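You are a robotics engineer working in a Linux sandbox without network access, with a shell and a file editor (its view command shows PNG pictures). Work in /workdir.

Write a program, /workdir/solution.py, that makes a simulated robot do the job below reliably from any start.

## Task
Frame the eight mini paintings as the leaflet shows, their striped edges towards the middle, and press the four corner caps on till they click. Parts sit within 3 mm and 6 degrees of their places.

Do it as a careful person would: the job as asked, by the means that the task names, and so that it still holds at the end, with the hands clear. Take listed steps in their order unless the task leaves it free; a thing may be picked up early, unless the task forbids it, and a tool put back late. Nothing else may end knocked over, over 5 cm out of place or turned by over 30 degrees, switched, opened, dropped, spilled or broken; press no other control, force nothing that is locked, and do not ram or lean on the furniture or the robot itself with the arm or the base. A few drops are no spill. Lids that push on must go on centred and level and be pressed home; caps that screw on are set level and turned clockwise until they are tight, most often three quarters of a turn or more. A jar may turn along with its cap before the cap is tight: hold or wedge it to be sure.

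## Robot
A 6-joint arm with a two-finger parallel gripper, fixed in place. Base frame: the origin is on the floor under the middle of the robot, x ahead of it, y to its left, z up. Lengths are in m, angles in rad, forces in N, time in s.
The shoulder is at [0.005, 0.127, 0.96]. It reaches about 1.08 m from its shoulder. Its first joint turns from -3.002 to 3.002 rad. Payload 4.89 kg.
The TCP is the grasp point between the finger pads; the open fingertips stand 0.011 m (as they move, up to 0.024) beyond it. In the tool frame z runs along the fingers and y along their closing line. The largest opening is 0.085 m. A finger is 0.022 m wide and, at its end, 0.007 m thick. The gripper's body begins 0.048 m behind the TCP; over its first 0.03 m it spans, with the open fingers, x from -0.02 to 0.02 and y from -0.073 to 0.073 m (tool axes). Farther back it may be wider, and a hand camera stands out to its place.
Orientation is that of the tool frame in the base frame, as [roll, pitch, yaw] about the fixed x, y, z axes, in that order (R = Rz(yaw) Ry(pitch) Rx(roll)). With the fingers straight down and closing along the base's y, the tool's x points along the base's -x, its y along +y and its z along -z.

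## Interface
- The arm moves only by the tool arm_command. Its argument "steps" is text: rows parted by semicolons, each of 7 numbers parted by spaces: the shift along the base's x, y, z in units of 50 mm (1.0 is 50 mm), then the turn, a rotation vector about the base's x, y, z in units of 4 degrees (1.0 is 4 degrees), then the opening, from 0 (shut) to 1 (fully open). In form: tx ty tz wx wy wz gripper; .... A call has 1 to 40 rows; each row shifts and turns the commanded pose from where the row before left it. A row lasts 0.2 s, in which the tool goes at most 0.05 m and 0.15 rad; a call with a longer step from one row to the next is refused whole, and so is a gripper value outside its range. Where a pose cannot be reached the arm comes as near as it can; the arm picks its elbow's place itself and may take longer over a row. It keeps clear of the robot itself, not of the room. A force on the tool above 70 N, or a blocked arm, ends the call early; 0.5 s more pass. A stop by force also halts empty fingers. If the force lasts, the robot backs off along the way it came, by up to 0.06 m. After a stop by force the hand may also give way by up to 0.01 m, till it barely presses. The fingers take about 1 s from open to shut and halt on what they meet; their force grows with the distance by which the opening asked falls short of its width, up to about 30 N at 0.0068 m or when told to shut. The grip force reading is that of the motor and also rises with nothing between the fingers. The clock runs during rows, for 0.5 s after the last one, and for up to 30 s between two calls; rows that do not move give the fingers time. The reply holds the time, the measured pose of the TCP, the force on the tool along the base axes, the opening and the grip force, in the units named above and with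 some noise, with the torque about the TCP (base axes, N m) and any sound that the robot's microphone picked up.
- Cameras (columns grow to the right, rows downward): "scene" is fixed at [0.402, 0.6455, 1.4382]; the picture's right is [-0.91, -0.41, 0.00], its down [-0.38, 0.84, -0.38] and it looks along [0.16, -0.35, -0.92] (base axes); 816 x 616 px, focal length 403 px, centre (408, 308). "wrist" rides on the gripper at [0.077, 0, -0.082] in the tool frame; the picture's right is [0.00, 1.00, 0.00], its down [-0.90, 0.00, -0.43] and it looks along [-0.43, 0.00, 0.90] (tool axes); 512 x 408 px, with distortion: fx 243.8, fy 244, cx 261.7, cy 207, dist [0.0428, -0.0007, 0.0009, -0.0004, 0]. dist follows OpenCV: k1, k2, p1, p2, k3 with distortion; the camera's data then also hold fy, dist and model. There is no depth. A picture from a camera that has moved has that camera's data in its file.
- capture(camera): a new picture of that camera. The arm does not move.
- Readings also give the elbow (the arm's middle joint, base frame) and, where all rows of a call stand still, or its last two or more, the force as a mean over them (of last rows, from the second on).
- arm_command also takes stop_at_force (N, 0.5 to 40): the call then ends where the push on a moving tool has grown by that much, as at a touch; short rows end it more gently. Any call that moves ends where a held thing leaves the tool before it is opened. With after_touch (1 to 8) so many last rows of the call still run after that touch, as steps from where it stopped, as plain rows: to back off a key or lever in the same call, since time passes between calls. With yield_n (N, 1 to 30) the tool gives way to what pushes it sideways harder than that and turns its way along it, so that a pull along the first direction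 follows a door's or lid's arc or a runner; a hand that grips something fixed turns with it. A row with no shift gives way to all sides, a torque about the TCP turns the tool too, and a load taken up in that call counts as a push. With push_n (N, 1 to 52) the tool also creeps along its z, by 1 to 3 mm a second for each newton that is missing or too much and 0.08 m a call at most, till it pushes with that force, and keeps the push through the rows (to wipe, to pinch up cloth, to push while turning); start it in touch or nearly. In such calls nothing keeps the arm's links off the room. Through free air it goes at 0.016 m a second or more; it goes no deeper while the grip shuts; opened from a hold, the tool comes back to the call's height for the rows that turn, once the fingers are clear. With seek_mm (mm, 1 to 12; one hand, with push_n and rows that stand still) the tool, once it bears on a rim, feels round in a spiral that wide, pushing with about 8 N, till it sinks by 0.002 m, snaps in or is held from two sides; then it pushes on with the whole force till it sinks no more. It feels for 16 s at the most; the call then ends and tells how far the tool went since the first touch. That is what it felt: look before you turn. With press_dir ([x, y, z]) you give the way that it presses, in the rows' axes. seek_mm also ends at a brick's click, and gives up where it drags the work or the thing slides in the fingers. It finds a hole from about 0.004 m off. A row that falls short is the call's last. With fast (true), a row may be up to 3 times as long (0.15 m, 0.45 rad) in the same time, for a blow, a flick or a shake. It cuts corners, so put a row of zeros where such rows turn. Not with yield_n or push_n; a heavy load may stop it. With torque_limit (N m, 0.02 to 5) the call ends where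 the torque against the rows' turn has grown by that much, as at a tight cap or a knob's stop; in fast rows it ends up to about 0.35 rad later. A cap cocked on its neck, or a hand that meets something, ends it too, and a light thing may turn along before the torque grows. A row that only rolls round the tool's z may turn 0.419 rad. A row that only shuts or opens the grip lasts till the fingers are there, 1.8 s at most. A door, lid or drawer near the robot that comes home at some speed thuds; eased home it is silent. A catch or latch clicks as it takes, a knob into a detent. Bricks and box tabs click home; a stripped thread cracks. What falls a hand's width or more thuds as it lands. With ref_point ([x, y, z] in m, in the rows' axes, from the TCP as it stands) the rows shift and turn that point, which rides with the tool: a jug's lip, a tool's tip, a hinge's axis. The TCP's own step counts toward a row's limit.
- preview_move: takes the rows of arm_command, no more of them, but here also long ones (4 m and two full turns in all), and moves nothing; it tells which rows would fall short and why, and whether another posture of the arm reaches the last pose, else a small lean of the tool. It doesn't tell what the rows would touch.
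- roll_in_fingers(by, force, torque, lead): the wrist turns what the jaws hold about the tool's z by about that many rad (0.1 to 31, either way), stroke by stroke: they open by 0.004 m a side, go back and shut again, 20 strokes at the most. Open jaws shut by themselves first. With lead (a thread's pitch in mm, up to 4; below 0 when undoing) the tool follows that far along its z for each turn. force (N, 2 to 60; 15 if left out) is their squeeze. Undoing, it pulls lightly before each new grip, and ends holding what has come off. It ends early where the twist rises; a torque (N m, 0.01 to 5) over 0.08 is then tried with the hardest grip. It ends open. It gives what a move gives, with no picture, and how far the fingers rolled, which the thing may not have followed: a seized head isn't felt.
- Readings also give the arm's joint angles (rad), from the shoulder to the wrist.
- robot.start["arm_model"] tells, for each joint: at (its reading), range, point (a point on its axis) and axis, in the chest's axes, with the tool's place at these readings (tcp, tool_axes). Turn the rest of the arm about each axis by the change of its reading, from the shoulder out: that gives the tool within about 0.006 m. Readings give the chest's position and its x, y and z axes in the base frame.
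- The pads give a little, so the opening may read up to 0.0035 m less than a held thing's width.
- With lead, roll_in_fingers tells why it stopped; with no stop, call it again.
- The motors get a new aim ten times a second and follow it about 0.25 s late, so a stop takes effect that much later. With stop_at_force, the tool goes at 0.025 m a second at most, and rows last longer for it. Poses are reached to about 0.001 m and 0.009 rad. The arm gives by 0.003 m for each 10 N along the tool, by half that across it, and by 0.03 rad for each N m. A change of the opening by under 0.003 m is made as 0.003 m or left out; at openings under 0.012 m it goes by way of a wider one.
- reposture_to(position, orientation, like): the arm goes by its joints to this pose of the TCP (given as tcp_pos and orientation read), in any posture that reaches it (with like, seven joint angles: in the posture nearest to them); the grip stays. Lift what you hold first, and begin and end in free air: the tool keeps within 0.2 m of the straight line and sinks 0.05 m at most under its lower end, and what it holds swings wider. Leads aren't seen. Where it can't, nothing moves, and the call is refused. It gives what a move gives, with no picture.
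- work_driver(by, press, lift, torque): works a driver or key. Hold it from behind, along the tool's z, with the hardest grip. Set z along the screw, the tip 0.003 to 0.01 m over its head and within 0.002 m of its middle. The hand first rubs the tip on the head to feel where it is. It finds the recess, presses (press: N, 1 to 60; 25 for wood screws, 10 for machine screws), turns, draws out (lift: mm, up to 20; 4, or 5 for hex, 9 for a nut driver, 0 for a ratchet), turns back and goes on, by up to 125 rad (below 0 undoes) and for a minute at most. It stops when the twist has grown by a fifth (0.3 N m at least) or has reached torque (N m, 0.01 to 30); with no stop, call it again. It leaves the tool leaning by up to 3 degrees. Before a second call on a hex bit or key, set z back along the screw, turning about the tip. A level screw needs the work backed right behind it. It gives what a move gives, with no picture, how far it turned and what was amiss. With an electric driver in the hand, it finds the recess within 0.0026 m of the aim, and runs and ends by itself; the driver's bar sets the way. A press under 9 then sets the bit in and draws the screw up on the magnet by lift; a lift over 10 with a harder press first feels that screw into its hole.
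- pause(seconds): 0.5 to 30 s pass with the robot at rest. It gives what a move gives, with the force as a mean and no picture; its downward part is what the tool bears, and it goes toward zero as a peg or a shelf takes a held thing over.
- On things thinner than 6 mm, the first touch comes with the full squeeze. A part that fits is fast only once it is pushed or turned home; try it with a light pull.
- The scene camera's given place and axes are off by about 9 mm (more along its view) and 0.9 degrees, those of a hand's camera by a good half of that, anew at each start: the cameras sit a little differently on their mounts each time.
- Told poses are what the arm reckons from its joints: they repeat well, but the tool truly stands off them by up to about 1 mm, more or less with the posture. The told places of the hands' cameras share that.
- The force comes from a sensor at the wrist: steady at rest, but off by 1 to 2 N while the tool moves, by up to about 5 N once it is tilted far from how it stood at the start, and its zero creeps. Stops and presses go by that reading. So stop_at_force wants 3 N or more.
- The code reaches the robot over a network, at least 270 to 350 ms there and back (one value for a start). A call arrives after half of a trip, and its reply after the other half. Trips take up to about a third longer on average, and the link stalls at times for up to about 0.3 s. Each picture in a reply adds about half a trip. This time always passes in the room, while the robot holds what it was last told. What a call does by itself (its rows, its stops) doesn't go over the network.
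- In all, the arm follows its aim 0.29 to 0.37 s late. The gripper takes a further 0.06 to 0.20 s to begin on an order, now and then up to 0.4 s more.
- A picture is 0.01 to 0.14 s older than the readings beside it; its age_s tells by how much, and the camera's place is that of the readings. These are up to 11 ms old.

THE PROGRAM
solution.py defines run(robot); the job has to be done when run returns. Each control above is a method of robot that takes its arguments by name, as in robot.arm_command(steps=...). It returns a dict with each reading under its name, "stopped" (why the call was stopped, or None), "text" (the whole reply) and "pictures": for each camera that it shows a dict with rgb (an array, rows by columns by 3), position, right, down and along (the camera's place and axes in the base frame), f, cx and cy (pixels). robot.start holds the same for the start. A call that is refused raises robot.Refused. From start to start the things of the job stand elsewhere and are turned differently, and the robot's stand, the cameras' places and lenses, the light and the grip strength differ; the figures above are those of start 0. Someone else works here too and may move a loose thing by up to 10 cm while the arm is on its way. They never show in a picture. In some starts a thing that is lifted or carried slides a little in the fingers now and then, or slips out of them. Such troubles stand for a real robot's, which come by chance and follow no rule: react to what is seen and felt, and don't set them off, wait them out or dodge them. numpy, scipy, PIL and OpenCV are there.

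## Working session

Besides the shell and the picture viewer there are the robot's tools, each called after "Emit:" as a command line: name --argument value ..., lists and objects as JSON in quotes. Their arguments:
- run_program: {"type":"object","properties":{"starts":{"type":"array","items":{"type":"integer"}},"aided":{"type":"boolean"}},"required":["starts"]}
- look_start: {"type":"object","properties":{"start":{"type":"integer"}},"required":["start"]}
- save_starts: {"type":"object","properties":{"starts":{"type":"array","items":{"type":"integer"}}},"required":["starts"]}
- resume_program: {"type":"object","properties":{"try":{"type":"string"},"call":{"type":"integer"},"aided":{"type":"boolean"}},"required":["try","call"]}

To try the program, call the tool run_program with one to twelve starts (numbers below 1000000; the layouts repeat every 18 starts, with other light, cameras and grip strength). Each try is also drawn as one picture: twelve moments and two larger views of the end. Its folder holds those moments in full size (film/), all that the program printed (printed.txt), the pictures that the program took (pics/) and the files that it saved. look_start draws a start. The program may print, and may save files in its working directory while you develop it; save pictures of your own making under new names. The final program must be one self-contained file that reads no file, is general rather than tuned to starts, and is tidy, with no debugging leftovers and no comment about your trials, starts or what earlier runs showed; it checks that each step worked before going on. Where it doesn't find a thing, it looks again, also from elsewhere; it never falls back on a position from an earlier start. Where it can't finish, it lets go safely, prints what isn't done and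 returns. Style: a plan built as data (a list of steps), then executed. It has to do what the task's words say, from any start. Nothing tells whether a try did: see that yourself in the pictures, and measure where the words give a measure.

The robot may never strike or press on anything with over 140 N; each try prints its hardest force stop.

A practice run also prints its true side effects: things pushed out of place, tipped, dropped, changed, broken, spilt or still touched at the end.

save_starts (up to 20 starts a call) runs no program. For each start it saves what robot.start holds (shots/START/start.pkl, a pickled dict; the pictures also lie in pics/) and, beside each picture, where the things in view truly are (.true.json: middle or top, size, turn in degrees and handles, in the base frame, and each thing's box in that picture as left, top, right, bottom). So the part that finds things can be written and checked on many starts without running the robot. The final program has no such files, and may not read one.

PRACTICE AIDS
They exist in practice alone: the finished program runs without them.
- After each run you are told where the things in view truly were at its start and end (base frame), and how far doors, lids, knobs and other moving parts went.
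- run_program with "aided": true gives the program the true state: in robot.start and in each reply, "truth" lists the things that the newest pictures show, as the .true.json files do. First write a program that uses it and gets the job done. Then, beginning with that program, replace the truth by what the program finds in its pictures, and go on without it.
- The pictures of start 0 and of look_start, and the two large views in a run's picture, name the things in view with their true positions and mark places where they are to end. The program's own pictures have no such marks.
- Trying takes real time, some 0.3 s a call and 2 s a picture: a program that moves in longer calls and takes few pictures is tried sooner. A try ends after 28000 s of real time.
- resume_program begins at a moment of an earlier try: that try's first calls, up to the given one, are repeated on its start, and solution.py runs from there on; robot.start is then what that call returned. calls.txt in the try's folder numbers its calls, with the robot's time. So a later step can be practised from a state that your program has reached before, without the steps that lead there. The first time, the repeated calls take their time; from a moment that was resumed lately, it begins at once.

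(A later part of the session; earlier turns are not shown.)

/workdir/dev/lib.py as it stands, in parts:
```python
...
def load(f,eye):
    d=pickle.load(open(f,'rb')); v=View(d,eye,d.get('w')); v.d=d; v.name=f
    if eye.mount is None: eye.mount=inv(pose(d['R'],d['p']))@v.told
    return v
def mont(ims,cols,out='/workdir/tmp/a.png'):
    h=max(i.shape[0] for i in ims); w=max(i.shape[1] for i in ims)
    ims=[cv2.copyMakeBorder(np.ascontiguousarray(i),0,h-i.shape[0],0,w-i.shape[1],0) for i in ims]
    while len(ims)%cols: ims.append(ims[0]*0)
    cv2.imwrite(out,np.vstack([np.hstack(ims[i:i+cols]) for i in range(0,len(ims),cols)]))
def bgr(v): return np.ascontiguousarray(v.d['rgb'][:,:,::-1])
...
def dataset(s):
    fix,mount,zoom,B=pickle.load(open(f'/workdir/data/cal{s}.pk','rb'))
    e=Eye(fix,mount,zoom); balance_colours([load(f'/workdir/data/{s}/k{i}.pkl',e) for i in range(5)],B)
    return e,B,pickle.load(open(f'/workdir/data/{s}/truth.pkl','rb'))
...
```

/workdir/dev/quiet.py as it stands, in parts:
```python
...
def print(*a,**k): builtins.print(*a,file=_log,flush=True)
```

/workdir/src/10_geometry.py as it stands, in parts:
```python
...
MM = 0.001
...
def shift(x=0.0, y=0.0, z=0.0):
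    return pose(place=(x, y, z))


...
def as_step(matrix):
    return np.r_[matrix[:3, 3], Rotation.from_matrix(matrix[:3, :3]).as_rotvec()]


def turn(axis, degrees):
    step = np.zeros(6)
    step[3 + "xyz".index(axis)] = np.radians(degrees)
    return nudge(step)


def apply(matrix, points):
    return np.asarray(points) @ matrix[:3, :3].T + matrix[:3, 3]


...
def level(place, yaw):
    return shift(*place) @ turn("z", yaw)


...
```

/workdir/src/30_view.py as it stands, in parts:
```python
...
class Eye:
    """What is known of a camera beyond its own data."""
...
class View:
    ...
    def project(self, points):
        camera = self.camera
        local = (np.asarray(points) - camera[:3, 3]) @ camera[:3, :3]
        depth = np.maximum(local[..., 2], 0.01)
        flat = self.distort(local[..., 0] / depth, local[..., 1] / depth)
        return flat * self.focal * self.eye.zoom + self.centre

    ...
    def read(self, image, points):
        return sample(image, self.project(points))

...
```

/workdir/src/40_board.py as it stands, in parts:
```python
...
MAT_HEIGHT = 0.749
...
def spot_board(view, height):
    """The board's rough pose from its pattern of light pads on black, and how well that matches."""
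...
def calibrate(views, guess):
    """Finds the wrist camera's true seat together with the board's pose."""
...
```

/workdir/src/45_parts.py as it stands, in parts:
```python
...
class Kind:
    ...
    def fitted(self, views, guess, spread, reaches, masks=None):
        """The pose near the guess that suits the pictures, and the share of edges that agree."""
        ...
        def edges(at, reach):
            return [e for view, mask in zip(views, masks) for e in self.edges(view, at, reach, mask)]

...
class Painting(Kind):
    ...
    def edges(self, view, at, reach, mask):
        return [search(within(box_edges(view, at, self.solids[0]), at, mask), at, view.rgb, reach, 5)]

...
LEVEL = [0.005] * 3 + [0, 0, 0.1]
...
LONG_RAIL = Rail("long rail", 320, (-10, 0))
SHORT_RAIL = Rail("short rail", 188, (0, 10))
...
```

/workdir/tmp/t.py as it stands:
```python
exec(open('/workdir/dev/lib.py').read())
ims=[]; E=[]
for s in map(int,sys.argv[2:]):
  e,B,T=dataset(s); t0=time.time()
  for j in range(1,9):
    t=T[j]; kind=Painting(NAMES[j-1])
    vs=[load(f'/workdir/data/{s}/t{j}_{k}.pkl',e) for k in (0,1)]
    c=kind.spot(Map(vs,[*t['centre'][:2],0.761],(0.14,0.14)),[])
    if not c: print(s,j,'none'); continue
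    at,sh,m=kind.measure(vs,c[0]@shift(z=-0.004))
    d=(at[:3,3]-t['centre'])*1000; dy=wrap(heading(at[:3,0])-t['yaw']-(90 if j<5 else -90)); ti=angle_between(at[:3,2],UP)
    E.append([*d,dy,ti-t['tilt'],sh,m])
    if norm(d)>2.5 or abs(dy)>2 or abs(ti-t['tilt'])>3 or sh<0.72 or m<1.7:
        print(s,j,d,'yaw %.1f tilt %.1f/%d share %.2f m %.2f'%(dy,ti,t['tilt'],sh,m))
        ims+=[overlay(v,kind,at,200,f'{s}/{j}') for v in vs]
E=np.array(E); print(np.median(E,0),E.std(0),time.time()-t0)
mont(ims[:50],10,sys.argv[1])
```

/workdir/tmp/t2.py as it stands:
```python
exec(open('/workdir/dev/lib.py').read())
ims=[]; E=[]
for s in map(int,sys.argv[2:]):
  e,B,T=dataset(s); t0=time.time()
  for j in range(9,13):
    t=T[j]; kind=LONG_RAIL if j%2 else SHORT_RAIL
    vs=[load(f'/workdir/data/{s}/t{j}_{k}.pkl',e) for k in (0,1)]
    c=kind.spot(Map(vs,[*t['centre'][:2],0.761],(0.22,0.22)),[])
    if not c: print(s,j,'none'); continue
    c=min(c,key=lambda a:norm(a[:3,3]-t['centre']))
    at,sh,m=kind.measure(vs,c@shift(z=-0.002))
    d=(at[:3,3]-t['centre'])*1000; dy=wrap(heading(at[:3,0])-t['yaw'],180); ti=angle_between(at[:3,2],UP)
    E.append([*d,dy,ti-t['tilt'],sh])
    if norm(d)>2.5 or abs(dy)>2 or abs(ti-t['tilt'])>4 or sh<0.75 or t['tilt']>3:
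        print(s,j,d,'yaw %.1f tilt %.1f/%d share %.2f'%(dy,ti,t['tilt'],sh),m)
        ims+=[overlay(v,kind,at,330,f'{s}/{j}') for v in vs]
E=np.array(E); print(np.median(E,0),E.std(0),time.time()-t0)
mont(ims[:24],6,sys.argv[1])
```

Emit:
run_program --starts '[19,20,23,24,27,29,30,32,35]' --aided true

```text
start 19: the program ran to its end; ended at 216 s after 132 calls; force stops 0; side effects: none; picture: runs/007_start19/film.png
truly, at the start (base frame, m): backing board middle [0.63, 0.165, 0.772], turned -90.0 degrees; mini painting middle [0.563, -0.067, 0.757], turned -76.0 degrees; mini painting middle [0.648, 0.566, 0.757], turned 145.0 degrees; mini painting middle [0.514, 0.38, 0.756], turned 42.0 degrees; mini painting middle [0.669, -0.248, 0.756], turned -66.0 degrees; mini painting middle [0.638, -0.066, 0.757], turned -178.0 degrees; mini painting middle [0.545, 0.532, 0.757], turned -105.0 degrees; mini painting middle [0.515, -0.217, 0.756], turned 31.0 degrees; mini painting middle [0.606, 0.421, 0.757], turned 67.0 degrees; long frame rail middle [0.767, 0.165, 0.759], turned -90.0 degrees; short frame rail middle [0.81, 0.46, 0.759], turned -90.0 degrees; long frame rail middle [0.819, 0.165, 0.759], turned -90.0 degrees; short frame rail middle [0.87, -0.238, 0.753], turned -123.0 degrees; corner cap middle [0.692, 0.449, 0.756], turned 123.0 degrees; corner cap middle [0.757, 0.418, 0.756], turned -90.0 degrees; corner cap middle [0.786, -0.026, 0.756], turned 49.0 degrees
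truly, at the end (base frame, m): backing board middle [0.63, 0.165, 0.772], turned -90.0 degrees; mini painting middle [0.563, -0.067, 0.757], turned -76.0 degrees; mini painting middle [0.648, 0.566, 0.757], turned 145.0 degrees; mini painting middle [0.514, 0.38, 0.756], turned 42.0 degrees; mini painting middle [0.669, -0.248, 0.756], turned -66.0 degrees; mini painting middle [0.638, -0.066, 0.757], turned -178.0 degrees; mini painting middle [0.545, 0.532, 0.757], turned -105.0 degrees; mini painting middle [0.515, -0.217, 0.756], turned 31.0 degrees; mini painting middle [0.606, 0.421, 0.757], turned 67.0 degrees; long frame rail middle [0.767, 0.165, 0.759], turned -90.0 degrees; short frame rail middle [0.81, 0.46, 0.759], turned -90.0 degrees; long frame rail middle [0.819, 0.165, 0.759], turned -90.0 degrees; short frame rail middle [0.87, -0.238, 0.753], turned -123.0 degrees; corner cap middle [0.692, 0.449, 0.756], turned 123.0 degrees; corner cap middle [0.757, 0.418, 0.756], turned -90.0 degrees; corner cap middle [0.786, -0.026, 0.756], turned 49.0 degrees

start 20: the program ran to its end; ended at 204 s after 132 calls; force stops 0; side effects: none; picture: runs/007_start20/film.png
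truly, at the start (base frame, m): backing board middle [0.522, 0.197, 0.772], turned 91.0 degrees; mini painting middle [0.414, -0.036, 0.754], turned 118.0 degrees; mini painting middle [0.682, 0.382, 0.757], turned 168.0 degrees; mini painting middle [0.508, 0.406, 0.757], turned -114.0 degrees; mini painting middle [0.527, -0.237, 0.757], turned -81.0 degrees; mini painting middle [0.511, -0.112, 0.757], turned -167.0 degrees; mini painting middle [0.438, 0.525, 0.757], turned -149.0 degrees; mini painting middle [0.436, -0.214, 0.757], turned 1.0 degrees; mini painting middle [0.6, 0.475, 0.757], turned -31.0 degrees; long frame rail middle [0.674, 0.172, 0.759], turned -90.0 degrees; short frame rail middle [0.712, 0.549, 0.759], turned 8.0 degrees; long frame rail middle [0.726, 0.172, 0.759], turned -90.0 degrees; short frame rail middle [0.66, -0.25, 0.758], turned -56.0 degrees; corner cap middle [0.535, 0.476, 0.756], turned -66.0 degrees; corner cap middle [0.538, 0.567, 0.756], turned -42.0 degrees; corner cap middle [0.787, -0.093, 0.747], turned 74.0 degrees
truly, at the end (base frame, m): backing board middle [0.522, 0.197, 0.772], turned 91.0 degrees; mini painting middle [0.414, -0.036, 0.754], turned 118.0 degrees; mini painting middle [0.682, 0.382, 0.757], turned 168.0 degrees; mini painting middle [0.508, 0.406, 0.757], turned -114.0 degrees; mini painting middle [0.527, -0.237, 0.757], turned -81.0 degrees; mini painting middle [0.511, -0.112, 0.757], turned -167.0 degrees; mini painting middle [0.438, 0.525, 0.757], turned -149.0 degrees; mini painting middle [0.436, -0.214, 0.757], turned 1.0 degrees; mini painting middle [0.6, 0.475, 0.757], turned -31.0 degrees; long frame rail middle [0.674, 0.172, 0.759], turned -90.0 degrees; short frame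 rail middle [0.712, 0.549, 0.759], turned 8.0 degrees; long frame rail middle [0.726, 0.172, 0.759], turned -90.0 degrees; short frame rail middle [0.66, -0.25, 0.758], turned -56.0 degrees; corner cap middle [0.535, 0.476, 0.756], turned -66.0 degrees; corner cap middle [0.538, 0.567, 0.756], turned -42.0 degrees; corner cap middle [0.787, -0.093, 0.747], turned 74.0 degrees

start 23: the program ran to its end; ended at 216 s after 132 calls; force stops 0; side effects: none; picture: runs/007_start23/film.png
truly, at the start (base frame, m): backing board middle [0.48, 0.165, 0.772], turned -90.0 degrees; mini painting middle [0.443, -0.254, 0.755], turned -44.0 degrees; mini painting middle [0.579, 0.471, 0.757], turned 177.0 degrees; mini painting middle [0.38, 0.414, 0.757], turned 26.0 degrees; mini painting middle [0.393, -0.07, 0.757], turned -105.0 degrees; mini painting middle [0.532, -0.211, 0.757], turned 78.0 degrees; mini painting middle [0.594, 0.539, 0.757], turned -85.0 degrees; mini painting middle [0.379, -0.163, 0.757], turned -180.0 degrees; mini painting middle [0.48, 0.425, 0.757], turned -144.0 degrees; long frame rail middle [0.617, 0.165, 0.759], turned -90.0 degrees; short frame rail middle [0.66, 0.46, 0.759], turned -90.0 degrees; long frame rail middle [0.671, 0.144, 0.759], turned -90.0 degrees; short frame rail middle [0.677, -0.17, 0.759], turned 75.0 degrees; corner cap middle [0.538, 0.605, 0.747], turned 87.0 degrees; corner cap middle [0.356, 0.522, 0.747], turned -17.0 degrees; corner cap middle [0.608, -0.242, 0.756], turned 129.0 degrees
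truly, at the end (base frame, m): backing board middle [0.48, 0.165, 0.772], turned -90.0 degrees; mini painting middle [0.443, -0.254, 0.755], turned -44.0 degrees; mini painting middle [0.579, 0.471, 0.757], turned 177.0 degrees; mini painting middle [0.38, 0.414, 0.757], turned 26.0 degrees; mini painting middle [0.393, -0.07, 0.757], turned -105.0 degrees; mini painting middle [0.532, -0.211, 0.757], turned 78.0 degrees; mini painting middle [0.594, 0.539, 0.757], turned -85.0 degrees; mini painting middle [0.379, -0.163, 0.757], turned -180.0 degrees; mini painting middle [0.48, 0.425, 0.757], turned -144.0 degrees; long frame rail middle [0.617, 0.165, 0.759], turned -90.0 degrees; short frame rail middle [0.66, 0.46, 0.759], turned -90.0 degrees; long frame rail middle [0.671, 0.144, 0.759], turned -90.0 degrees; short frame rail middle [0.677, -0.17, 0.759], turned 75.0 degrees; corner cap middle [0.538, 0.605, 0.747], turned 87.0 degrees; corner cap middle [0.356, 0.522, 0.747], turned -17.0 degrees; corner cap middle [0.608, -0.242, 0.756], turned 129.0 degrees

start 24: the program ran to its end; ended at 208 s after 132 calls; force stops 0; side effects: none; picture: runs/007_start24/film.png
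truly, at the start (base frame, m): backing board middle [0.464, 0.348, 0.772], turned -80.0 degrees; mini painting middle [0.421, 0.131, 0.757], turned 0.0 degrees; mini painting middle [0.513, 0.692, 0.757], turned 104.0 degrees; mini painting middle [0.429, 0.66, 0.757], turned 23.0 degrees; mini painting middle [0.469, -0.046, 0.754], turned 20.0 degrees; mini painting middle [0.662, 0.09, 0.757], turned -70.0 degrees; mini painting middle [0.591, 0.64, 0.757], turned 22.0 degrees; mini painting middle [0.512, 0.084, 0.757], turned -117.0 degrees; mini painting middle [0.427, 0.757, 0.757], turned 122.0 degrees; long frame rail middle [0.616, 0.378, 0.759], turned -90.0 degrees; short frame rail middle [0.656, 0.673, 0.759], turned -90.0 degrees; long frame rail middle [0.668, 0.378, 0.759], turned -90.0 degrees; short frame rail middle [0.634, -0.025, 0.759], turned 13.0 degrees; corner cap middle [0.744, 0.51, 0.748], turned -75.0 degrees; corner cap middle [0.552, 0.774, 0.756], turned 29.0 degrees; corner cap middle [0.475, 0.012, 0.756], turned -162.0 degrees
truly, at the end (base frame, m): backing board middle [0.464, 0.348, 0.772], turned -80.0 degrees; mini painting middle [0.421, 0.131, 0.757], turned 0.0 degrees; mini painting middle [0.513, 0.692, 0.757], turned 104.0 degrees; mini painting middle [0.429, 0.66, 0.757], turned 23.0 degrees; mini painting middle [0.469, -0.046, 0.754], turned 20.0 degrees; mini painting middle [0.662, 0.09, 0.757], turned -70.0 degrees; mini painting middle [0.591, 0.64, 0.757], turned 22.0 degrees; mini painting middle [0.512, 0.084, 0.757], turned -117.0 degrees; mini painting middle [0.427, 0.757, 0.757], turned 122.0 degrees; long frame rail middle [0.616, 0.378, 0.759], turned -90.0 degrees; short frame rail middle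 [0.656, 0.673, 0.759], turned -90.0 degrees; long frame rail middle [0.668, 0.378, 0.759], turned -90.0 degrees; short frame rail middle [0.634, -0.025, 0.759], turned 13.0 degrees; corner cap middle [0.744, 0.509, 0.748], turned -75.0 degrees; corner cap middle [0.552, 0.774, 0.756], turned 29.0 degrees; corner cap middle [0.475, 0.012, 0.756], turned -162.0 degrees

start 27: the program ran to its end; ended at 215 s after 132 calls; force stops 0; side effects: none; picture: runs/007_start27/film.png
truly, at the start (base frame, m): backing board middle [0.687, 0.321, 0.772], turned -90.0 degrees; mini painting middle [0.609, 0.106, 0.757], turned 32.0 degrees; mini painting middle [0.714, 0.602, 0.757], turned -159.0 degrees; mini painting middle [0.629, 0.567, 0.757], turned -90.0 degrees; mini painting middle [0.809, -0.078, 0.757], turned 72.0 degrees; mini painting middle [0.762, 0.115, 0.757], turned -90.0 degrees; mini painting middle [0.576, 0.66, 0.756], turned -164.0 degrees; mini painting middle [0.67, -0.092, 0.756], turned -78.0 degrees; mini painting middle [0.897, 0.624, 0.757], turned -172.0 degrees; long frame rail middle [0.813, 0.215, 0.759], turned 89.0 degrees; short frame rail middle [0.713, 0.729, 0.759], turned 10.0 degrees; long frame rail middle [0.876, 0.32, 0.759], turned -90.0 degrees; short frame rail middle [0.885, 0.053, 0.759], turned 92.0 degrees; corner cap middle [0.568, 0.564, 0.748], turned -62.0 degrees; corner cap middle [0.655, 0.68, 0.756], turned -98.0 degrees; corner cap middle [0.755, 0.031, 0.756], turned 57.0 degrees
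truly, at the end (base frame, m): backing board middle [0.687, 0.321, 0.772], turned -90.0 degrees; mini painting middle [0.609, 0.106, 0.757], turned 32.0 degrees; mini painting middle [0.714, 0.602, 0.757], turned -159.0 degrees; mini painting middle [0.629, 0.567, 0.757], turned -90.0 degrees; mini painting middle [0.809, -0.078, 0.757], turned 72.0 degrees; mini painting middle [0.762, 0.115, 0.757], turned -90.0 degrees; mini painting middle [0.576, 0.66, 0.756], turned -164.0 degrees; mini painting middle [0.67, -0.092, 0.756], turned -78.0 degrees; mini painting middle [0.897, 0.624, 0.757], turned -172.0 degrees; long frame rail middle [0.813, 0.215, 0.759], turned 89.0 degrees; short frame rail middle [0.713, 0.729, 0.759], turned 10.0 degrees; long frame rail middle [0.876, 0.32, 0.759], turned -90.0 degrees; short frame rail middle [0.885, 0.053, 0.759], turned 92.0 degrees; corner cap middle [0.568, 0.564, 0.748], turned -62.0 degrees; corner cap middle [0.655, 0.68, 0.756], turned -98.0 degrees; corner cap middle [0.755, 0.031, 0.756], turned 57.0 degrees

start 29: the program ran to its end; ended at 210 s after 132 calls; force stops 0; side effects: none; picture: runs/007_start29/film.png
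truly, at the start (base frame, m): backing board middle [0.597, 0.341, 0.772], turned 93.0 degrees; mini painting middle [0.576, -0.049, 0.756], turned -113.0 degrees; mini painting middle [0.828, 0.658, 0.757], turned -161.0 degrees; mini painting middle [0.72, 0.698, 0.757], turned 19.0 degrees; mini painting middle [0.655, 0.104, 0.757], turned 90.0 degrees; mini painting middle [0.558, 0.107, 0.757], turned -82.0 degrees; mini painting middle [0.512, 0.668, 0.755], turned -172.0 degrees; mini painting middle [0.751, 0.015, 0.757], turned 23.0 degrees; mini painting middle [0.656, 0.59, 0.757], turned 172.0 degrees; long frame rail middle [0.767, 0.365, 0.759], turned -90.0 degrees; short frame rail middle [0.703, 0.804, 0.75], turned -2.0 degrees; long frame rail middle [0.819, 0.365, 0.759], turned -90.0 degrees; short frame rail middle [0.81, 0.07, 0.759], turned -90.0 degrees; corner cap middle [0.704, 0.53, 0.756], turned 179.0 degrees; corner cap middle [0.619, 0.722, 0.756], turned 85.0 degrees; corner cap middle [0.769, 0.163, 0.756], turned 75.0 degrees
truly, at the end (base frame, m): backing board middle [0.597, 0.341, 0.772], turned 93.0 degrees; mini painting middle [0.576, -0.049, 0.756], turned -113.0 degrees; mini painting middle [0.828, 0.658, 0.757], turned -161.0 degrees; mini painting middle [0.72, 0.698, 0.757], turned 19.0 degrees; mini painting middle [0.655, 0.104, 0.757], turned 90.0 degrees; mini painting middle [0.558, 0.107, 0.757], turned -82.0 degrees; mini painting middle [0.512, 0.668, 0.755], turned -172.0 degrees; mini painting middle [0.751, 0.015, 0.757], turned 23.0 degrees; mini painting middle [0.656, 0.59, 0.757], turned 172.0 degrees; long frame rail middle [0.767, 0.365, 0.759], turned -90.0 degrees; short frame rail middle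 [0.703, 0.804, 0.75], turned -2.0 degrees; long frame rail middle [0.819, 0.365, 0.759], turned -90.0 degrees; short frame rail middle [0.81, 0.07, 0.759], turned -90.0 degrees; corner cap middle [0.704, 0.53, 0.756], turned 179.0 degrees; corner cap middle [0.619, 0.722, 0.756], turned 85.0 degrees; corner cap middle [0.769, 0.163, 0.756], turned 75.0 degrees

start 30: the program ran to its end; ended at 213 s after 132 calls; force stops 0; side effects: none; picture: runs/007_start30/film.png
truly, at the start (base frame, m): backing board middle [0.633, 0.178, 0.772], turned -91.0 degrees; mini painting middle [0.567, -0.065, 0.757], turned -1.0 degrees; mini painting middle [0.645, 0.573, 0.757], turned 46.0 degrees; mini painting middle [0.564, 0.449, 0.757], turned 152.0 degrees; mini painting middle [0.591, -0.162, 0.757], turned -68.0 degrees; mini painting middle [0.652, -0.067, 0.757], turned 89.0 degrees; mini painting middle [0.759, 0.512, 0.757], turned -88.0 degrees; mini painting middle [0.756, -0.183, 0.757], turned -3.0 degrees; mini painting middle [0.542, 0.588, 0.755], turned 31.0 degrees; long frame rail middle [0.776, 0.26, 0.759], turned -95.0 degrees; short frame rail middle [0.845, 0.49, 0.759], turned 101.0 degrees; long frame rail middle [0.822, 0.174, 0.759], turned -91.0 degrees; short frame rail middle [0.805, -0.121, 0.759], turned -91.0 degrees; corner cap middle [0.499, 0.528, 0.747], turned 16.0 degrees; corner cap middle [0.652, 0.364, 0.756], turned -151.0 degrees; corner cap middle [0.859, -0.136, 0.747], turned 60.0 degrees
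truly, at the end (base frame, m): backing board middle [0.633, 0.178, 0.772], turned -91.0 degrees; mini painting middle [0.567, -0.065, 0.757], turned -1.0 degrees; mini painting middle [0.645, 0.573, 0.757], turned 46.0 degrees; mini painting middle [0.564, 0.449, 0.757], turned 152.0 degrees; mini painting middle [0.591, -0.162, 0.757], turned -68.0 degrees; mini painting middle [0.652, -0.067, 0.757], turned 89.0 degrees; mini painting middle [0.759, 0.512, 0.757], turned -88.0 degrees; mini painting middle [0.756, -0.183, 0.757], turned -3.0 degrees; mini painting middle [0.542, 0.588, 0.755], turned 31.0 degrees; long frame rail middle [0.776, 0.26, 0.759], turned -95.0 degrees; short frame rail middle [0.845, 0.49, 0.759], turned 101.0 degrees; long frame rail middle [0.822, 0.174, 0.759], turned -91.0 degrees; short frame rail middle [0.805, -0.121, 0.759], turned -91.0 degrees; corner cap middle [0.499, 0.528, 0.747], turned 16.0 degrees; corner cap middle [0.652, 0.364, 0.756], turned -151.0 degrees; corner cap middle [0.859, -0.136, 0.747], turned 60.0 degrees

start 32: the program ran to its end; ended at 217 s after 132 calls; force stops 0; side effects: none; picture: runs/007_start32/film.png
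truly, at the start (base frame, m): backing board middle [0.53, 0.315, 0.772], turned -90.0 degrees; mini painting middle [0.435, 0.07, 0.757], turned -75.0 degrees; mini painting middle [0.534, 0.732, 0.756], turned 21.0 degrees; mini painting middle [0.574, 0.539, 0.757], turned 135.0 degrees; mini painting middle [0.489, -0.026, 0.757], turned -62.0 degrees; mini painting middle [0.525, -0.108, 0.754], turned -87.0 degrees; mini painting middle [0.422, 0.606, 0.757], turned -145.0 degrees; mini painting middle [0.579, 0.085, 0.757], turned -12.0 degrees; mini painting middle [0.547, 0.633, 0.757], turned 86.0 degrees; long frame rail middle [0.667, 0.315, 0.759], turned -90.0 degrees; short frame rail middle [0.695, 0.709, 0.759], turned 174.0 degrees; long frame rail middle [0.719, 0.315, 0.759], turned -90.0 degrees; short frame rail middle [0.76, -0.015, 0.756], turned 83.0 degrees; corner cap middle [0.78, 0.499, 0.747], turned 72.0 degrees; corner cap middle [0.694, 0.643, 0.756], turned -68.0 degrees; corner cap middle [0.603, -0.025, 0.756], turned 10.0 degrees
truly, at the end (base frame, m): backing board middle [0.53, 0.315, 0.772], turned -90.0 degrees; mini painting middle [0.435, 0.07, 0.757], turned -75.0 degrees; mini painting middle [0.534, 0.732, 0.756], turned 21.0 degrees; mini painting middle [0.574, 0.539, 0.757], turned 135.0 degrees; mini painting middle [0.489, -0.026, 0.757], turned -62.0 degrees; mini painting middle [0.525, -0.108, 0.754], turned -87.0 degrees; mini painting middle [0.422, 0.606, 0.757], turned -145.0 degrees; mini painting middle [0.579, 0.085, 0.757], turned -12.0 degrees; mini painting middle [0.547, 0.633, 0.757], turned 86.0 degrees; long frame rail middle [0.667, 0.315, 0.759], turned -90.0 degrees; short frame rail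 middle [0.695, 0.709, 0.759], turned 174.0 degrees; long frame rail middle [0.719, 0.315, 0.759], turned -90.0 degrees; short frame rail middle [0.76, -0.015, 0.756], turned 83.0 degrees; corner cap middle [0.78, 0.499, 0.747], turned 72.0 degrees; corner cap middle [0.694, 0.643, 0.756], turned -68.0 degrees; corner cap middle [0.603, -0.025, 0.756], turned 10.0 degrees

start 35: the program ran to its end; ended at 212 s after 132 calls; force stops 0; side effects: none; picture: runs/007_start35/film.png
truly, at the start (base frame, m): backing board middle [0.535, 0.269, 0.772], turned -89.0 degrees; mini painting middle [0.568, 0.057, 0.757], turned 66.0 degrees; mini painting middle [0.621, 0.652, 0.757], turned -176.0 degrees; mini painting middle [0.438, 0.524, 0.757], turned -179.0 degrees; mini painting middle [0.561, -0.044, 0.757], turned 180.0 degrees; mini painting middle [0.416, -0.037, 0.754], turned 90.0 degrees; mini painting middle [0.44, 0.646, 0.757], turned -61.0 degrees; mini painting middle [0.492, -0.109, 0.757], turned -96.0 degrees; mini painting middle [0.631, 0.507, 0.757], turned -114.0 degrees; long frame rail middle [0.672, 0.271, 0.759], turned -89.0 degrees; short frame rail middle [0.709, 0.567, 0.759], turned -89.0 degrees; long frame rail middle [0.724, 0.272, 0.759], turned -89.0 degrees; short frame rail middle [0.668, -0.067, 0.759], turned -64.0 degrees; corner cap middle [0.407, 0.571, 0.748], turned 91.0 degrees; corner cap middle [0.669, 0.571, 0.756], turned -41.0 degrees; corner cap middle [0.409, 0.133, 0.748], turned -92.0 degrees
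truly, at the end (base frame, m): backing board middle [0.535, 0.269, 0.772], turned -89.0 degrees; mini painting middle [0.568, 0.057, 0.757], turned 66.0 degrees; mini painting middle [0.621, 0.652, 0.757], turned -176.0 degrees; mini painting middle [0.438, 0.524, 0.757], turned -179.0 degrees; mini painting middle [0.561, -0.044, 0.757], turned 180.0 degrees; mini painting middle [0.416, -0.037, 0.754], turned 90.0 degrees; mini painting middle [0.44, 0.646, 0.757], turned -61.0 degrees; mini painting middle [0.492, -0.109, 0.757], turned -96.0 degrees; mini painting middle [0.631, 0.507, 0.757], turned -114.0 degrees; long frame rail middle [0.672, 0.271, 0.759], turned -89.0 degrees; short frame rail middle [0.709, 0.567, 0.759], turned -89.0 degrees; long frame rail middle [0.724, 0.272, 0.759], turned -89.0 degrees; short frame rail middle [0.668, -0.067, 0.759], turned -64.0 degrees; corner cap middle [0.407, 0.571, 0.748], turned 91.0 degrees; corner cap middle [0.669, 0.571, 0.756], turned -41.0 degrees; corner cap middle [0.409, 0.133, 0.748], turned -92.0 degrees
```

```bash
cd /workdir && for s in 19 20 23 24 27 29 30 32 35; do ln -sfn ../runs/007_start$s data/$s; done; grep -h "NO GAZE" data/*/log.txt | head -5; head -12 data/19/log.txt; cat > dev/cal.py <<'E'
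exec(open('/workdir/dev/lib.py').read())
for s in map(int,sys.argv[1:]):
    e=Eye(); vs=[load(f'/workdir/data/{s}/k{i}.pkl',e) for i in range(7)]
    T=pickle.load(open(f'/workdir/data/{s}/truth.pkl','rb'))
    m,g=spot_board(vs[0],MAT_HEIGHT); B,sh=calibrate(vs,g)
    print(s,(B[:3,3]-T[0]['centre']+[0,0,0.023])*1000,round(sh,2),as_step(e.fix)*1000,round(e.zoom,4))
    pickle.dump((e.fix,e.mount,e.zoom,B),open(f'/workdir/data/cal{s}.pk','wb'))
E
export OMP_NUM_THREADS=1; python3 dev/cal.py 19 20 23 24 & python3 dev/cal.py 27 29 30 32 35; wait
sed -i 's/for k in (0,1)\]/for k in (0,1,2)]/' tmp/t.py tmp/t2.py; S="19 20 23 24 27 29 30 32 35";  python3 tmp/t.py tmp/a.png $S > tmp/a.txt & python3 tmp/t2.py tmp/b.png $S; wait; cat tmp/a.txt
```

```text
[ 0.2  0.2  0.4 -1.6  2.  -3.6] 2.7 2.8 None
[-0.4  0.2 -0.1  1.6  0.   5.2] -82.5 -82.5 None
[-0.1  0.4 -0.1 -3.6 -4.  -4.1] -155.1 -155.0 None
[-1.2 -0.2  1.7  5.6  2.   1.8] 88.9 88.9 None
[ 0.1  0.2  0.7  1.6 -0.  -0.5] 21.3 21.4 None
[-0.4 -0.2  0.1  1.6 -2.   1.6] -5.5 -5.6 None
[-0.1 -0.1 -0.3 -6.6  2.   3.6] 10.7 10.7 None
[ 0.9 -0.1 -0.7  2.4 -2.1 -4.3] -15.2 -15.1 None
[ 0.4  0.7 -0.2  4.  -0.1 -3.2] -10.5 -10.5 None
[ 0.5 -0.3  0.5 -4.   3.9  3.2] 15.4 15.4 None
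[-0.3  0.   0.6  2.1 -1.1  0.3] 18.6 18.5 None
[-0.  -0.3 -0.3  1.8 -2.9 -2.7] 30.6 30.6 None
19 [-0.9   0.74 -7.49] 0.94 [ 0.79 -2.15 13.12 -2.81 -0.75  7.37] 0.9988
20 [-0.    0.43  1.1 ] 0.93 [-4.61 -2.17 -5.97 -4.6  -2.7   1.79] 1.0002
23 [0.21 0.44 8.53] 0.96 [ 5.13 -0.43 -1.73  4.22  4.43 -3.86] 0.9989
24 [-0.68 -0.03 -2.08] 0.91 [  6.26  -2.03   6.41  -5.02 -15.97  -3.71] 0.9995
27 [0.57 0.06 3.51] 0.94 [ -3.82   1.75 -10.04  -8.42   6.45  -0.08] 0.9993
29 [ 0.06  0.04 -9.13] 0.92 [-1.36 -5.31  8.89 -0.25 -5.39  6.9 ] 1.0004
30 [-0.54  0.88 11.33] 0.94 [-3.53  3.16 -8.99  2.99  4.19  0.82] 0.9998
32 [-0.01 -0.14 -6.67] 0.93 [ 0.93 -1.53 12.55  6.    0.61 -8.95] 1.0003
35 [-0.24 -0.1   8.41] 0.94 [-3.92  5.77  3.24 -2.17  6.25 -4.93] 0.9995
19 9 [-0.61  0.95 -7.43] yaw 0.1 tilt 0.4/0 share 0.77 [0.77 0.76 0.59 0.74]
19 10 [  0.59   2.1  -10.27] yaw 0.1 tilt 85.0/0 share 0.71 [0.71 0.7  0.63 0.71]
19 11 [-0.6   1.07 -7.79] yaw 0.0 tilt 0.4/0 share 0.80 [0.8  0.76 0.65 0.75]
19 12 [ 0.12  0.53 -7.51] yaw -0.3 tilt 25.5/28 share 0.82 [0.82 0.79 0.63 0.78]
20 12 [0.21 0.12 1.1 ] yaw -0.6 tilt 6.7/7 share 0.86 [0.86 0.84 0.59 0.82]
23 9 [0.19 0.98 8.78] yaw -0.0 tilt 90.6/0 share 0.65 [0.64 0.65 0.57 0.64]
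23 10 [0.07 0.17 8.64] yaw -0.0 tilt 0.7/0 share 0.86 [0.86 0.77 0.57 0.78]
23 11 [0.25 0.44 8.69] yaw -0.1 tilt 0.2/0 share 0.84 [0.84 0.76 0.68 0.75]
23 12 [0.43 0.24 8.72] yaw -0.4 tilt 0.5/0 share 0.85 [0.85 0.77 0.6  0.79]
24 9 [-1.39 -0.63 -2.15] yaw 0.5 tilt 4.3/0 share 0.71 [0.71 0.6  0.6  0.6 ]
24 10 [ 0.35  0.25 -2.93] yaw 0.5 tilt 3.6/0 share 0.79 [0.79 0.7  0.59 0.72]
24 11 [-0.6  -0.24 -2.2 ] yaw 0.5 tilt 0.6/0 share 0.74 [0.74 0.69 0.6  0.68]
27 9 [ 0.11 -0.61  3.67] yaw -0.1 tilt 0.6/0 share 0.82 [0.82 0.73 0.66 0.71]
27 10 [-0.17 -1.29  3.46] yaw -0.2 tilt 0.7/0 share 0.89 [0.89 0.81 0.65 0.82]
27 11 [0.81 0.04 3.33] yaw -0.2 tilt 5.7/0 share 0.78 [0.78 0.68 0.66 0.7 ]
27 12 [0.35 0.05 3.54] yaw -0.4 tilt 3.0/0 share 0.87 [0.87 0.78 0.64 0.81]
29 9 [ 0.11  0.59 -8.95] yaw 0.1 tilt 90.1/0 share 0.77 [0.75 0.75 0.66 0.77]
29 10 [ 5.57 -2.23  9.76] yaw -0.2 tilt 45.7/90 share 0.52 [0.46 0.52 0.46 0.52]
29 11 [ 1.17 -1.29 -9.83] yaw 0.2 tilt 3.3/0 share 0.75 [0.75 0.69 0.68 0.67]
29 12 [ 0.28 -0.08 -8.92] yaw 0.1 tilt 0.7/0 share 0.88 [0.88 0.82 0.64 0.81]
30 9 [-0.62  0.58 11.44] yaw 0.1 tilt 3.2/0 share 0.72 [0.72 0.57 0.59 0.59]
30 10 [-0.81 -1.78  7.66] yaw 0.3 tilt 19.5/0 share 0.61 [0.61 0.61 0.58 0.59]
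30 11 [-0.43  0.1  11.01] yaw -0.5 tilt 0.3/0 share 0.75 [0.75 0.66 0.61 0.67]
30 12 [ 0.11  0.4  11.17] yaw -0.5 tilt 0.7/0 share 0.78 [0.78 0.7  0.54 0.69]
32 9 [ 0.2   0.88 -6.19] yaw 0.1 tilt 90.3/0 share 0.77 [0.69 0.77 0.59 0.75]
32 10 [ 2.21  1.35 -5.94] yaw 0.1 tilt 1.0/0 share 0.67 [0.67 0.6  0.52 0.6 ]
32 11 [ 0.16 -0.03 -6.36] yaw 0.1 tilt 0.3/0 share 0.81 [0.81 0.77 0.67 0.75]
32 12 [ 0.21 -0.23 -6.75] yaw 0.4 tilt 19.0/20 share 0.88 [0.88 0.86 0.67 0.81]
35 9 [-0.2   1.17  8.55] yaw 0.1 tilt 90.4/0 share 0.78 [0.65 0.78 0.6  0.77]
35 10 [-0.28 -0.15  8.87] yaw 0.1 tilt 0.4/0 share 0.79 [0.79 0.69 0.58 0.71]
35 11 [-0.05  0.23  8.26] yaw 0.1 tilt 0.2/0 share 0.81 [0.81 0.78 0.67 0.78]
35 12 [-0.01 -0.06  8.66] yaw 0.5 tilt 0.2/0 share 0.88 [0.88 0.84 0.6  0.83]
[0.14 0.1  1.45 0.07 0.68 0.79] [ 1.08  0.84  7.17  0.29 31.93  0.08] 2.425128936767578
19 1 [ 0.01 -2.44 -5.8 ] yaw 0.1 tilt 0.0/0 share 0.68 m 2.27
19 2 [-3.87 -0.25 -2.34] yaw -2.6 tilt 10.7/0 share 0.51 m 2.28
19 3 [-1.    0.21 -8.13] yaw -1.4 tilt 12.5/13 share 0.85 m 2.18
19 4 [-0.07  1.26 -7.42] yaw -1.7 tilt 14.8/15 share 0.89 m 2.15
19 5 [-0.44  1.02 -7.95] yaw 0.1 tilt 0.0/0 share 0.93 m 2.36
19 6 [-1.23  0.61 -7.94] yaw -0.1 tilt 0.0/0 share 0.88 m 2.32
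19 7 [-0.11  0.71 -7.26] yaw -0.9 tilt 13.8/14 share 0.86 m 2.21
19 8 [-1.15  0.48 -7.88] yaw 0.2 tilt 0.0/0 share 0.92 m 2.32
23 1 [0.61 0.15 8.38] yaw -1.5 tilt 12.1/12 share 0.88 m 2.41
23 2 [ 3.02 -2.58  2.55] yaw 0.3 tilt 17.0/0 share 0.56 m 2.37
23 3 [ 3.12 -1.46  2.95] yaw 0.1 tilt 0.0/0 share 0.62 m 2.43
23 4 [0.72 0.17 7.83] yaw 0.1 tilt 0.0/0 share 0.97 m 2.47
23 5 [0.55 0.16 8.2 ] yaw -0.6 tilt 0.0/0 share 0.91 m 2.39
23 6 [0.09 0.29 8.14] yaw 0.3 tilt 0.0/0 share 0.87 m 2.41
23 7 [-1.14 -1.58  2.42] yaw -0.0 tilt 0.0/0 share 0.64 m 2.40
23 8 [0.07 0.38 7.97] yaw 0.3 tilt 0.0/0 share 0.91 m 2.45
24 1 [-0.95 -0.09 -2.52] yaw 0.5 tilt 0.0/0 share 0.90 m 2.38
24 2 [-0.46 -0.53 -2.81] yaw 0.4 tilt 0.0/0 share 0.86 m 2.33
24 3 [-1.17 -0.27 -2.77] yaw -0.1 tilt 0.0/0 share 0.86 m 2.41
24 6 [-1.04  0.12 -2.73] yaw -0.6 tilt 0.0/0 share 0.92 m 2.26
24 7 [-0.41 -0.21 -2.77] yaw -0.4 tilt 0.0/0 share 0.92 m 2.34
24 8 [-0.83 -0.06 -2.75] yaw 0.0 tilt 0.0/0 share 0.90 m 2.39
27 1 [ 0.66 -0.53  2.75] yaw 0.1 tilt 0.0/0 share 0.93 m 2.38
27 2 [-0.26 -0.19  2.91] yaw 0.2 tilt 0.0/0 share 0.91 m 2.36
27 3 [-0.24 -0.57  3.19] yaw -0.3 tilt 0.0/0 share 0.87 m 2.42
27 4 [-0.3  -0.54  3.16] yaw -0.2 tilt 0.0/0 share 0.99 m 2.42
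27 5 [-0.4  -0.48  2.87] yaw -0.4 tilt 0.0/0 share 0.95 m 2.40
27 6 [-0.03 -0.17  3.06] yaw -0.9 tilt 16.3/16 share 0.88 m 2.01
27 7 [-0.14 -0.51  2.94] yaw -0.7 tilt 16.3/17 share 0.85 m 2.41
27 8 [-1.76 -1.09  2.69] yaw 0.7 tilt 0.0/0 share 0.89 m 2.41
29 1 [-1.29 -6.91 -2.27] yaw 1.1 tilt 0.0/15 share 0.53 m 2.35
29 2 [ 2.31  3.41 -6.64] yaw -2.0 tilt 8.0/0 share 0.58 m 2.29
29 3 [-2.4   4.5   0.69] yaw 0.4 tilt 0.0/0 share 0.48 m 2.26
29 4 [-1.42  1.7  -2.94] yaw 2.6 tilt 14.1/0 share 0.53 m 2.33
29 5 [-8.18  1.1   0.95] yaw 0.0 tilt 0.0/0 share 0.47 m 2.22
29 6 none
29 7 [ 0.07  0.09 -9.38] yaw 0.1 tilt 0.7/0 share 0.85 m 2.25
29 8 [-0.29  1.91 -5.35] yaw 1.2 tilt 10.4/0 share 0.59 m 2.13
30 1 [-0.36 -0.33  6.49] yaw 0.4 tilt 14.7/0 share 0.58 m 2.36
30 2 [-0.6   0.61 11.  ] yaw -0.1 tilt 1.2/0 share 0.84 m 2.38
30 3 [2.58 3.17 3.77] yaw 0.3 tilt 0.0/0 share 0.59 m 2.43
30 4 [ 7.55 -1.1  -0.53] yaw -0.2 tilt 10.4/0 share 0.60 m 2.49
30 5 [ 0.26 -2.33 -0.04] yaw -0.6 tilt 0.0/0 share 0.58 m 2.43
30 6 [2.19 4.24 1.05] yaw -0.3 tilt 0.0/0 share 0.66 m 2.42
30 7 [-2.85 -2.28 -0.97] yaw -0.0 tilt 0.0/0 share 0.50 m 2.40
30 8 [-1.04  1.87  1.22] yaw 0.4 tilt 6.9/16 share 0.65 m 2.31
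32 1 [ 0.8  -3.33 -6.36] yaw 0.3 tilt 0.0/0 share 0.70 m 2.29
32 2 [ 0.48  0.59 -7.88] yaw 1.3 tilt 14.1/14 share 0.81 m 2.04
32 3 [-0.05 -0.14 -6.94] yaw 0.3 tilt 0.0/0 share 0.88 m 2.36
32 4 [ 0.03 -0.   -6.77] yaw 0.3 tilt 0.0/0 share 0.97 m 2.33
32 5 [-0.33 -0.02 -6.98] yaw -0.5 tilt 13.7/14 share 0.88 m 2.16
32 6 [ 0.03 -0.21 -6.89] yaw -0.0 tilt 0.0/0 share 0.94 m 2.23
32 7 [ 0.13  0.06 -7.16] yaw -0.3 tilt 0.0/0 share 0.99 m 2.38
32 8 [-0.26  0.1  -5.33] yaw -0.9 tilt 11.8/0 share 0.64 m 2.31
35 1 [2.9  1.18 2.57] yaw -0.5 tilt 8.8/0 share 0.63 m 2.40
35 2 [0.78 3.73 1.39] yaw 0.3 tilt 5.7/0 share 0.67 m 2.35
35 3 [2.26 1.31 3.87] yaw 0.3 tilt 0.0/0 share 0.68 m 2.39
35 4 [1.75 0.12 4.5 ] yaw -2.1 tilt 9.0/0 share 0.63 m 2.46
35 5 [-0.75 -0.16  5.63] yaw -0.9 tilt 7.8/13 share 0.62 m 2.39
35 6 [ 3.08 -1.55  2.07] yaw -0.6 tilt 0.0/0 share 0.62 m 2.40
35 7 [ 3.88 -2.75 -0.75] yaw 0.2 tilt 0.0/0 share 0.58 m 2.40
35 8 [ 0.73 -0.24  7.48] yaw 0.4 tilt 0.0/0 share 0.91 m 2.42
[-0.03 -0.    0.46  0.02  0.    0.86  2.38] [1.89 1.66 4.94 0.78 4.82 0.16 0.1 ] 2.3865582942962646
```

```bash
cd /workdir && python3 - <<'E'
p='/workdir/dev/cal.py'; s=open(p).read()
s=s.replace("    print(s,","    dz=B[2,3]-0.749; e.fix=inv(e.mount)@shift(z=dz)@e.mount@e.fix; B=shift(z=-dz)@B\n    print(s,")
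open(p,'w').write(s)
E
export OMP_NUM_THREADS=1; python3 dev/cal.py 19 20 23 24 >/dev/null & python3 dev/cal.py 27 29 30 32 35 > /dev/null; wait
S="19 20 23 24 27 29 30 32 35";  python3 tmp/t.py tmp/a.png $S > tmp/a.txt & 
cat > tmp/t3.py <<'E'
exec(open('/workdir/dev/lib.py').read())
ims=[]
for s,j in ((32,9),(35,9),(19,10),(29,10),(24,9)):
    e,B,T=dataset(s); t=T[j]; kind=LONG_RAIL if j%2 else SHORT_RAIL
    vs=[load(f'/workdir/data/{s}/t{j}_{k}.pkl',e) for k in (0,1,2)]
    at,sh=max([kind.fitted(vs,level(t['centre'],t['yaw'])@turn('x',t['tilt']*k),LEVEL,(3,2,2)) for k in (1,-1)],key=lambda x:x[1]); print(s,j,sh)
    for v in vs:
      for side in (1,-1):
        size=300; c=v.project(apply(at,[side*(kind.end-16)*MM,0,0])); k=5; A=np.array([[k,0,size/2-k*c[0]],[0,k,size/2-k*c[1]]])
        im=cv2.warpAffine(np.clip(255*(bgr(v)/255.)**0.7,0,255).astype(np.uint8),A,(size,size),flags=cv2.INTER_CUBIC)
        for ed in kind.edges(v,at,2,v.clear):
          for p in v.project(apply(at,ed.points)): cv2.circle(im,tuple(np.round((A@[*p,1])*16).astype(int)),10,(0,255,0),-1,cv2.LINE_AA,4)
        ims.append(im)
mont(ims,6,'tmp/b.png')
E
python3 tmp/t3.py; wait; cat tmp/a.txt
```

```text
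32 9 0.7688944310401031
35 9 0.7896571697544904
19 10 0.7907422443753183
29 10 0.8857107413320567
24 9 0.686680264573707
29 6 none
32 5 [-0.2  -3.89 -1.18] yaw -0.6 tilt 14.2/14 share 0.63 m 2.26
[-0.03  0.15 -0.47 -0.    0.    0.91  2.38] [0.54 0.62 0.26 0.52 0.18 0.05 0.08] 2.2691590785980225
```

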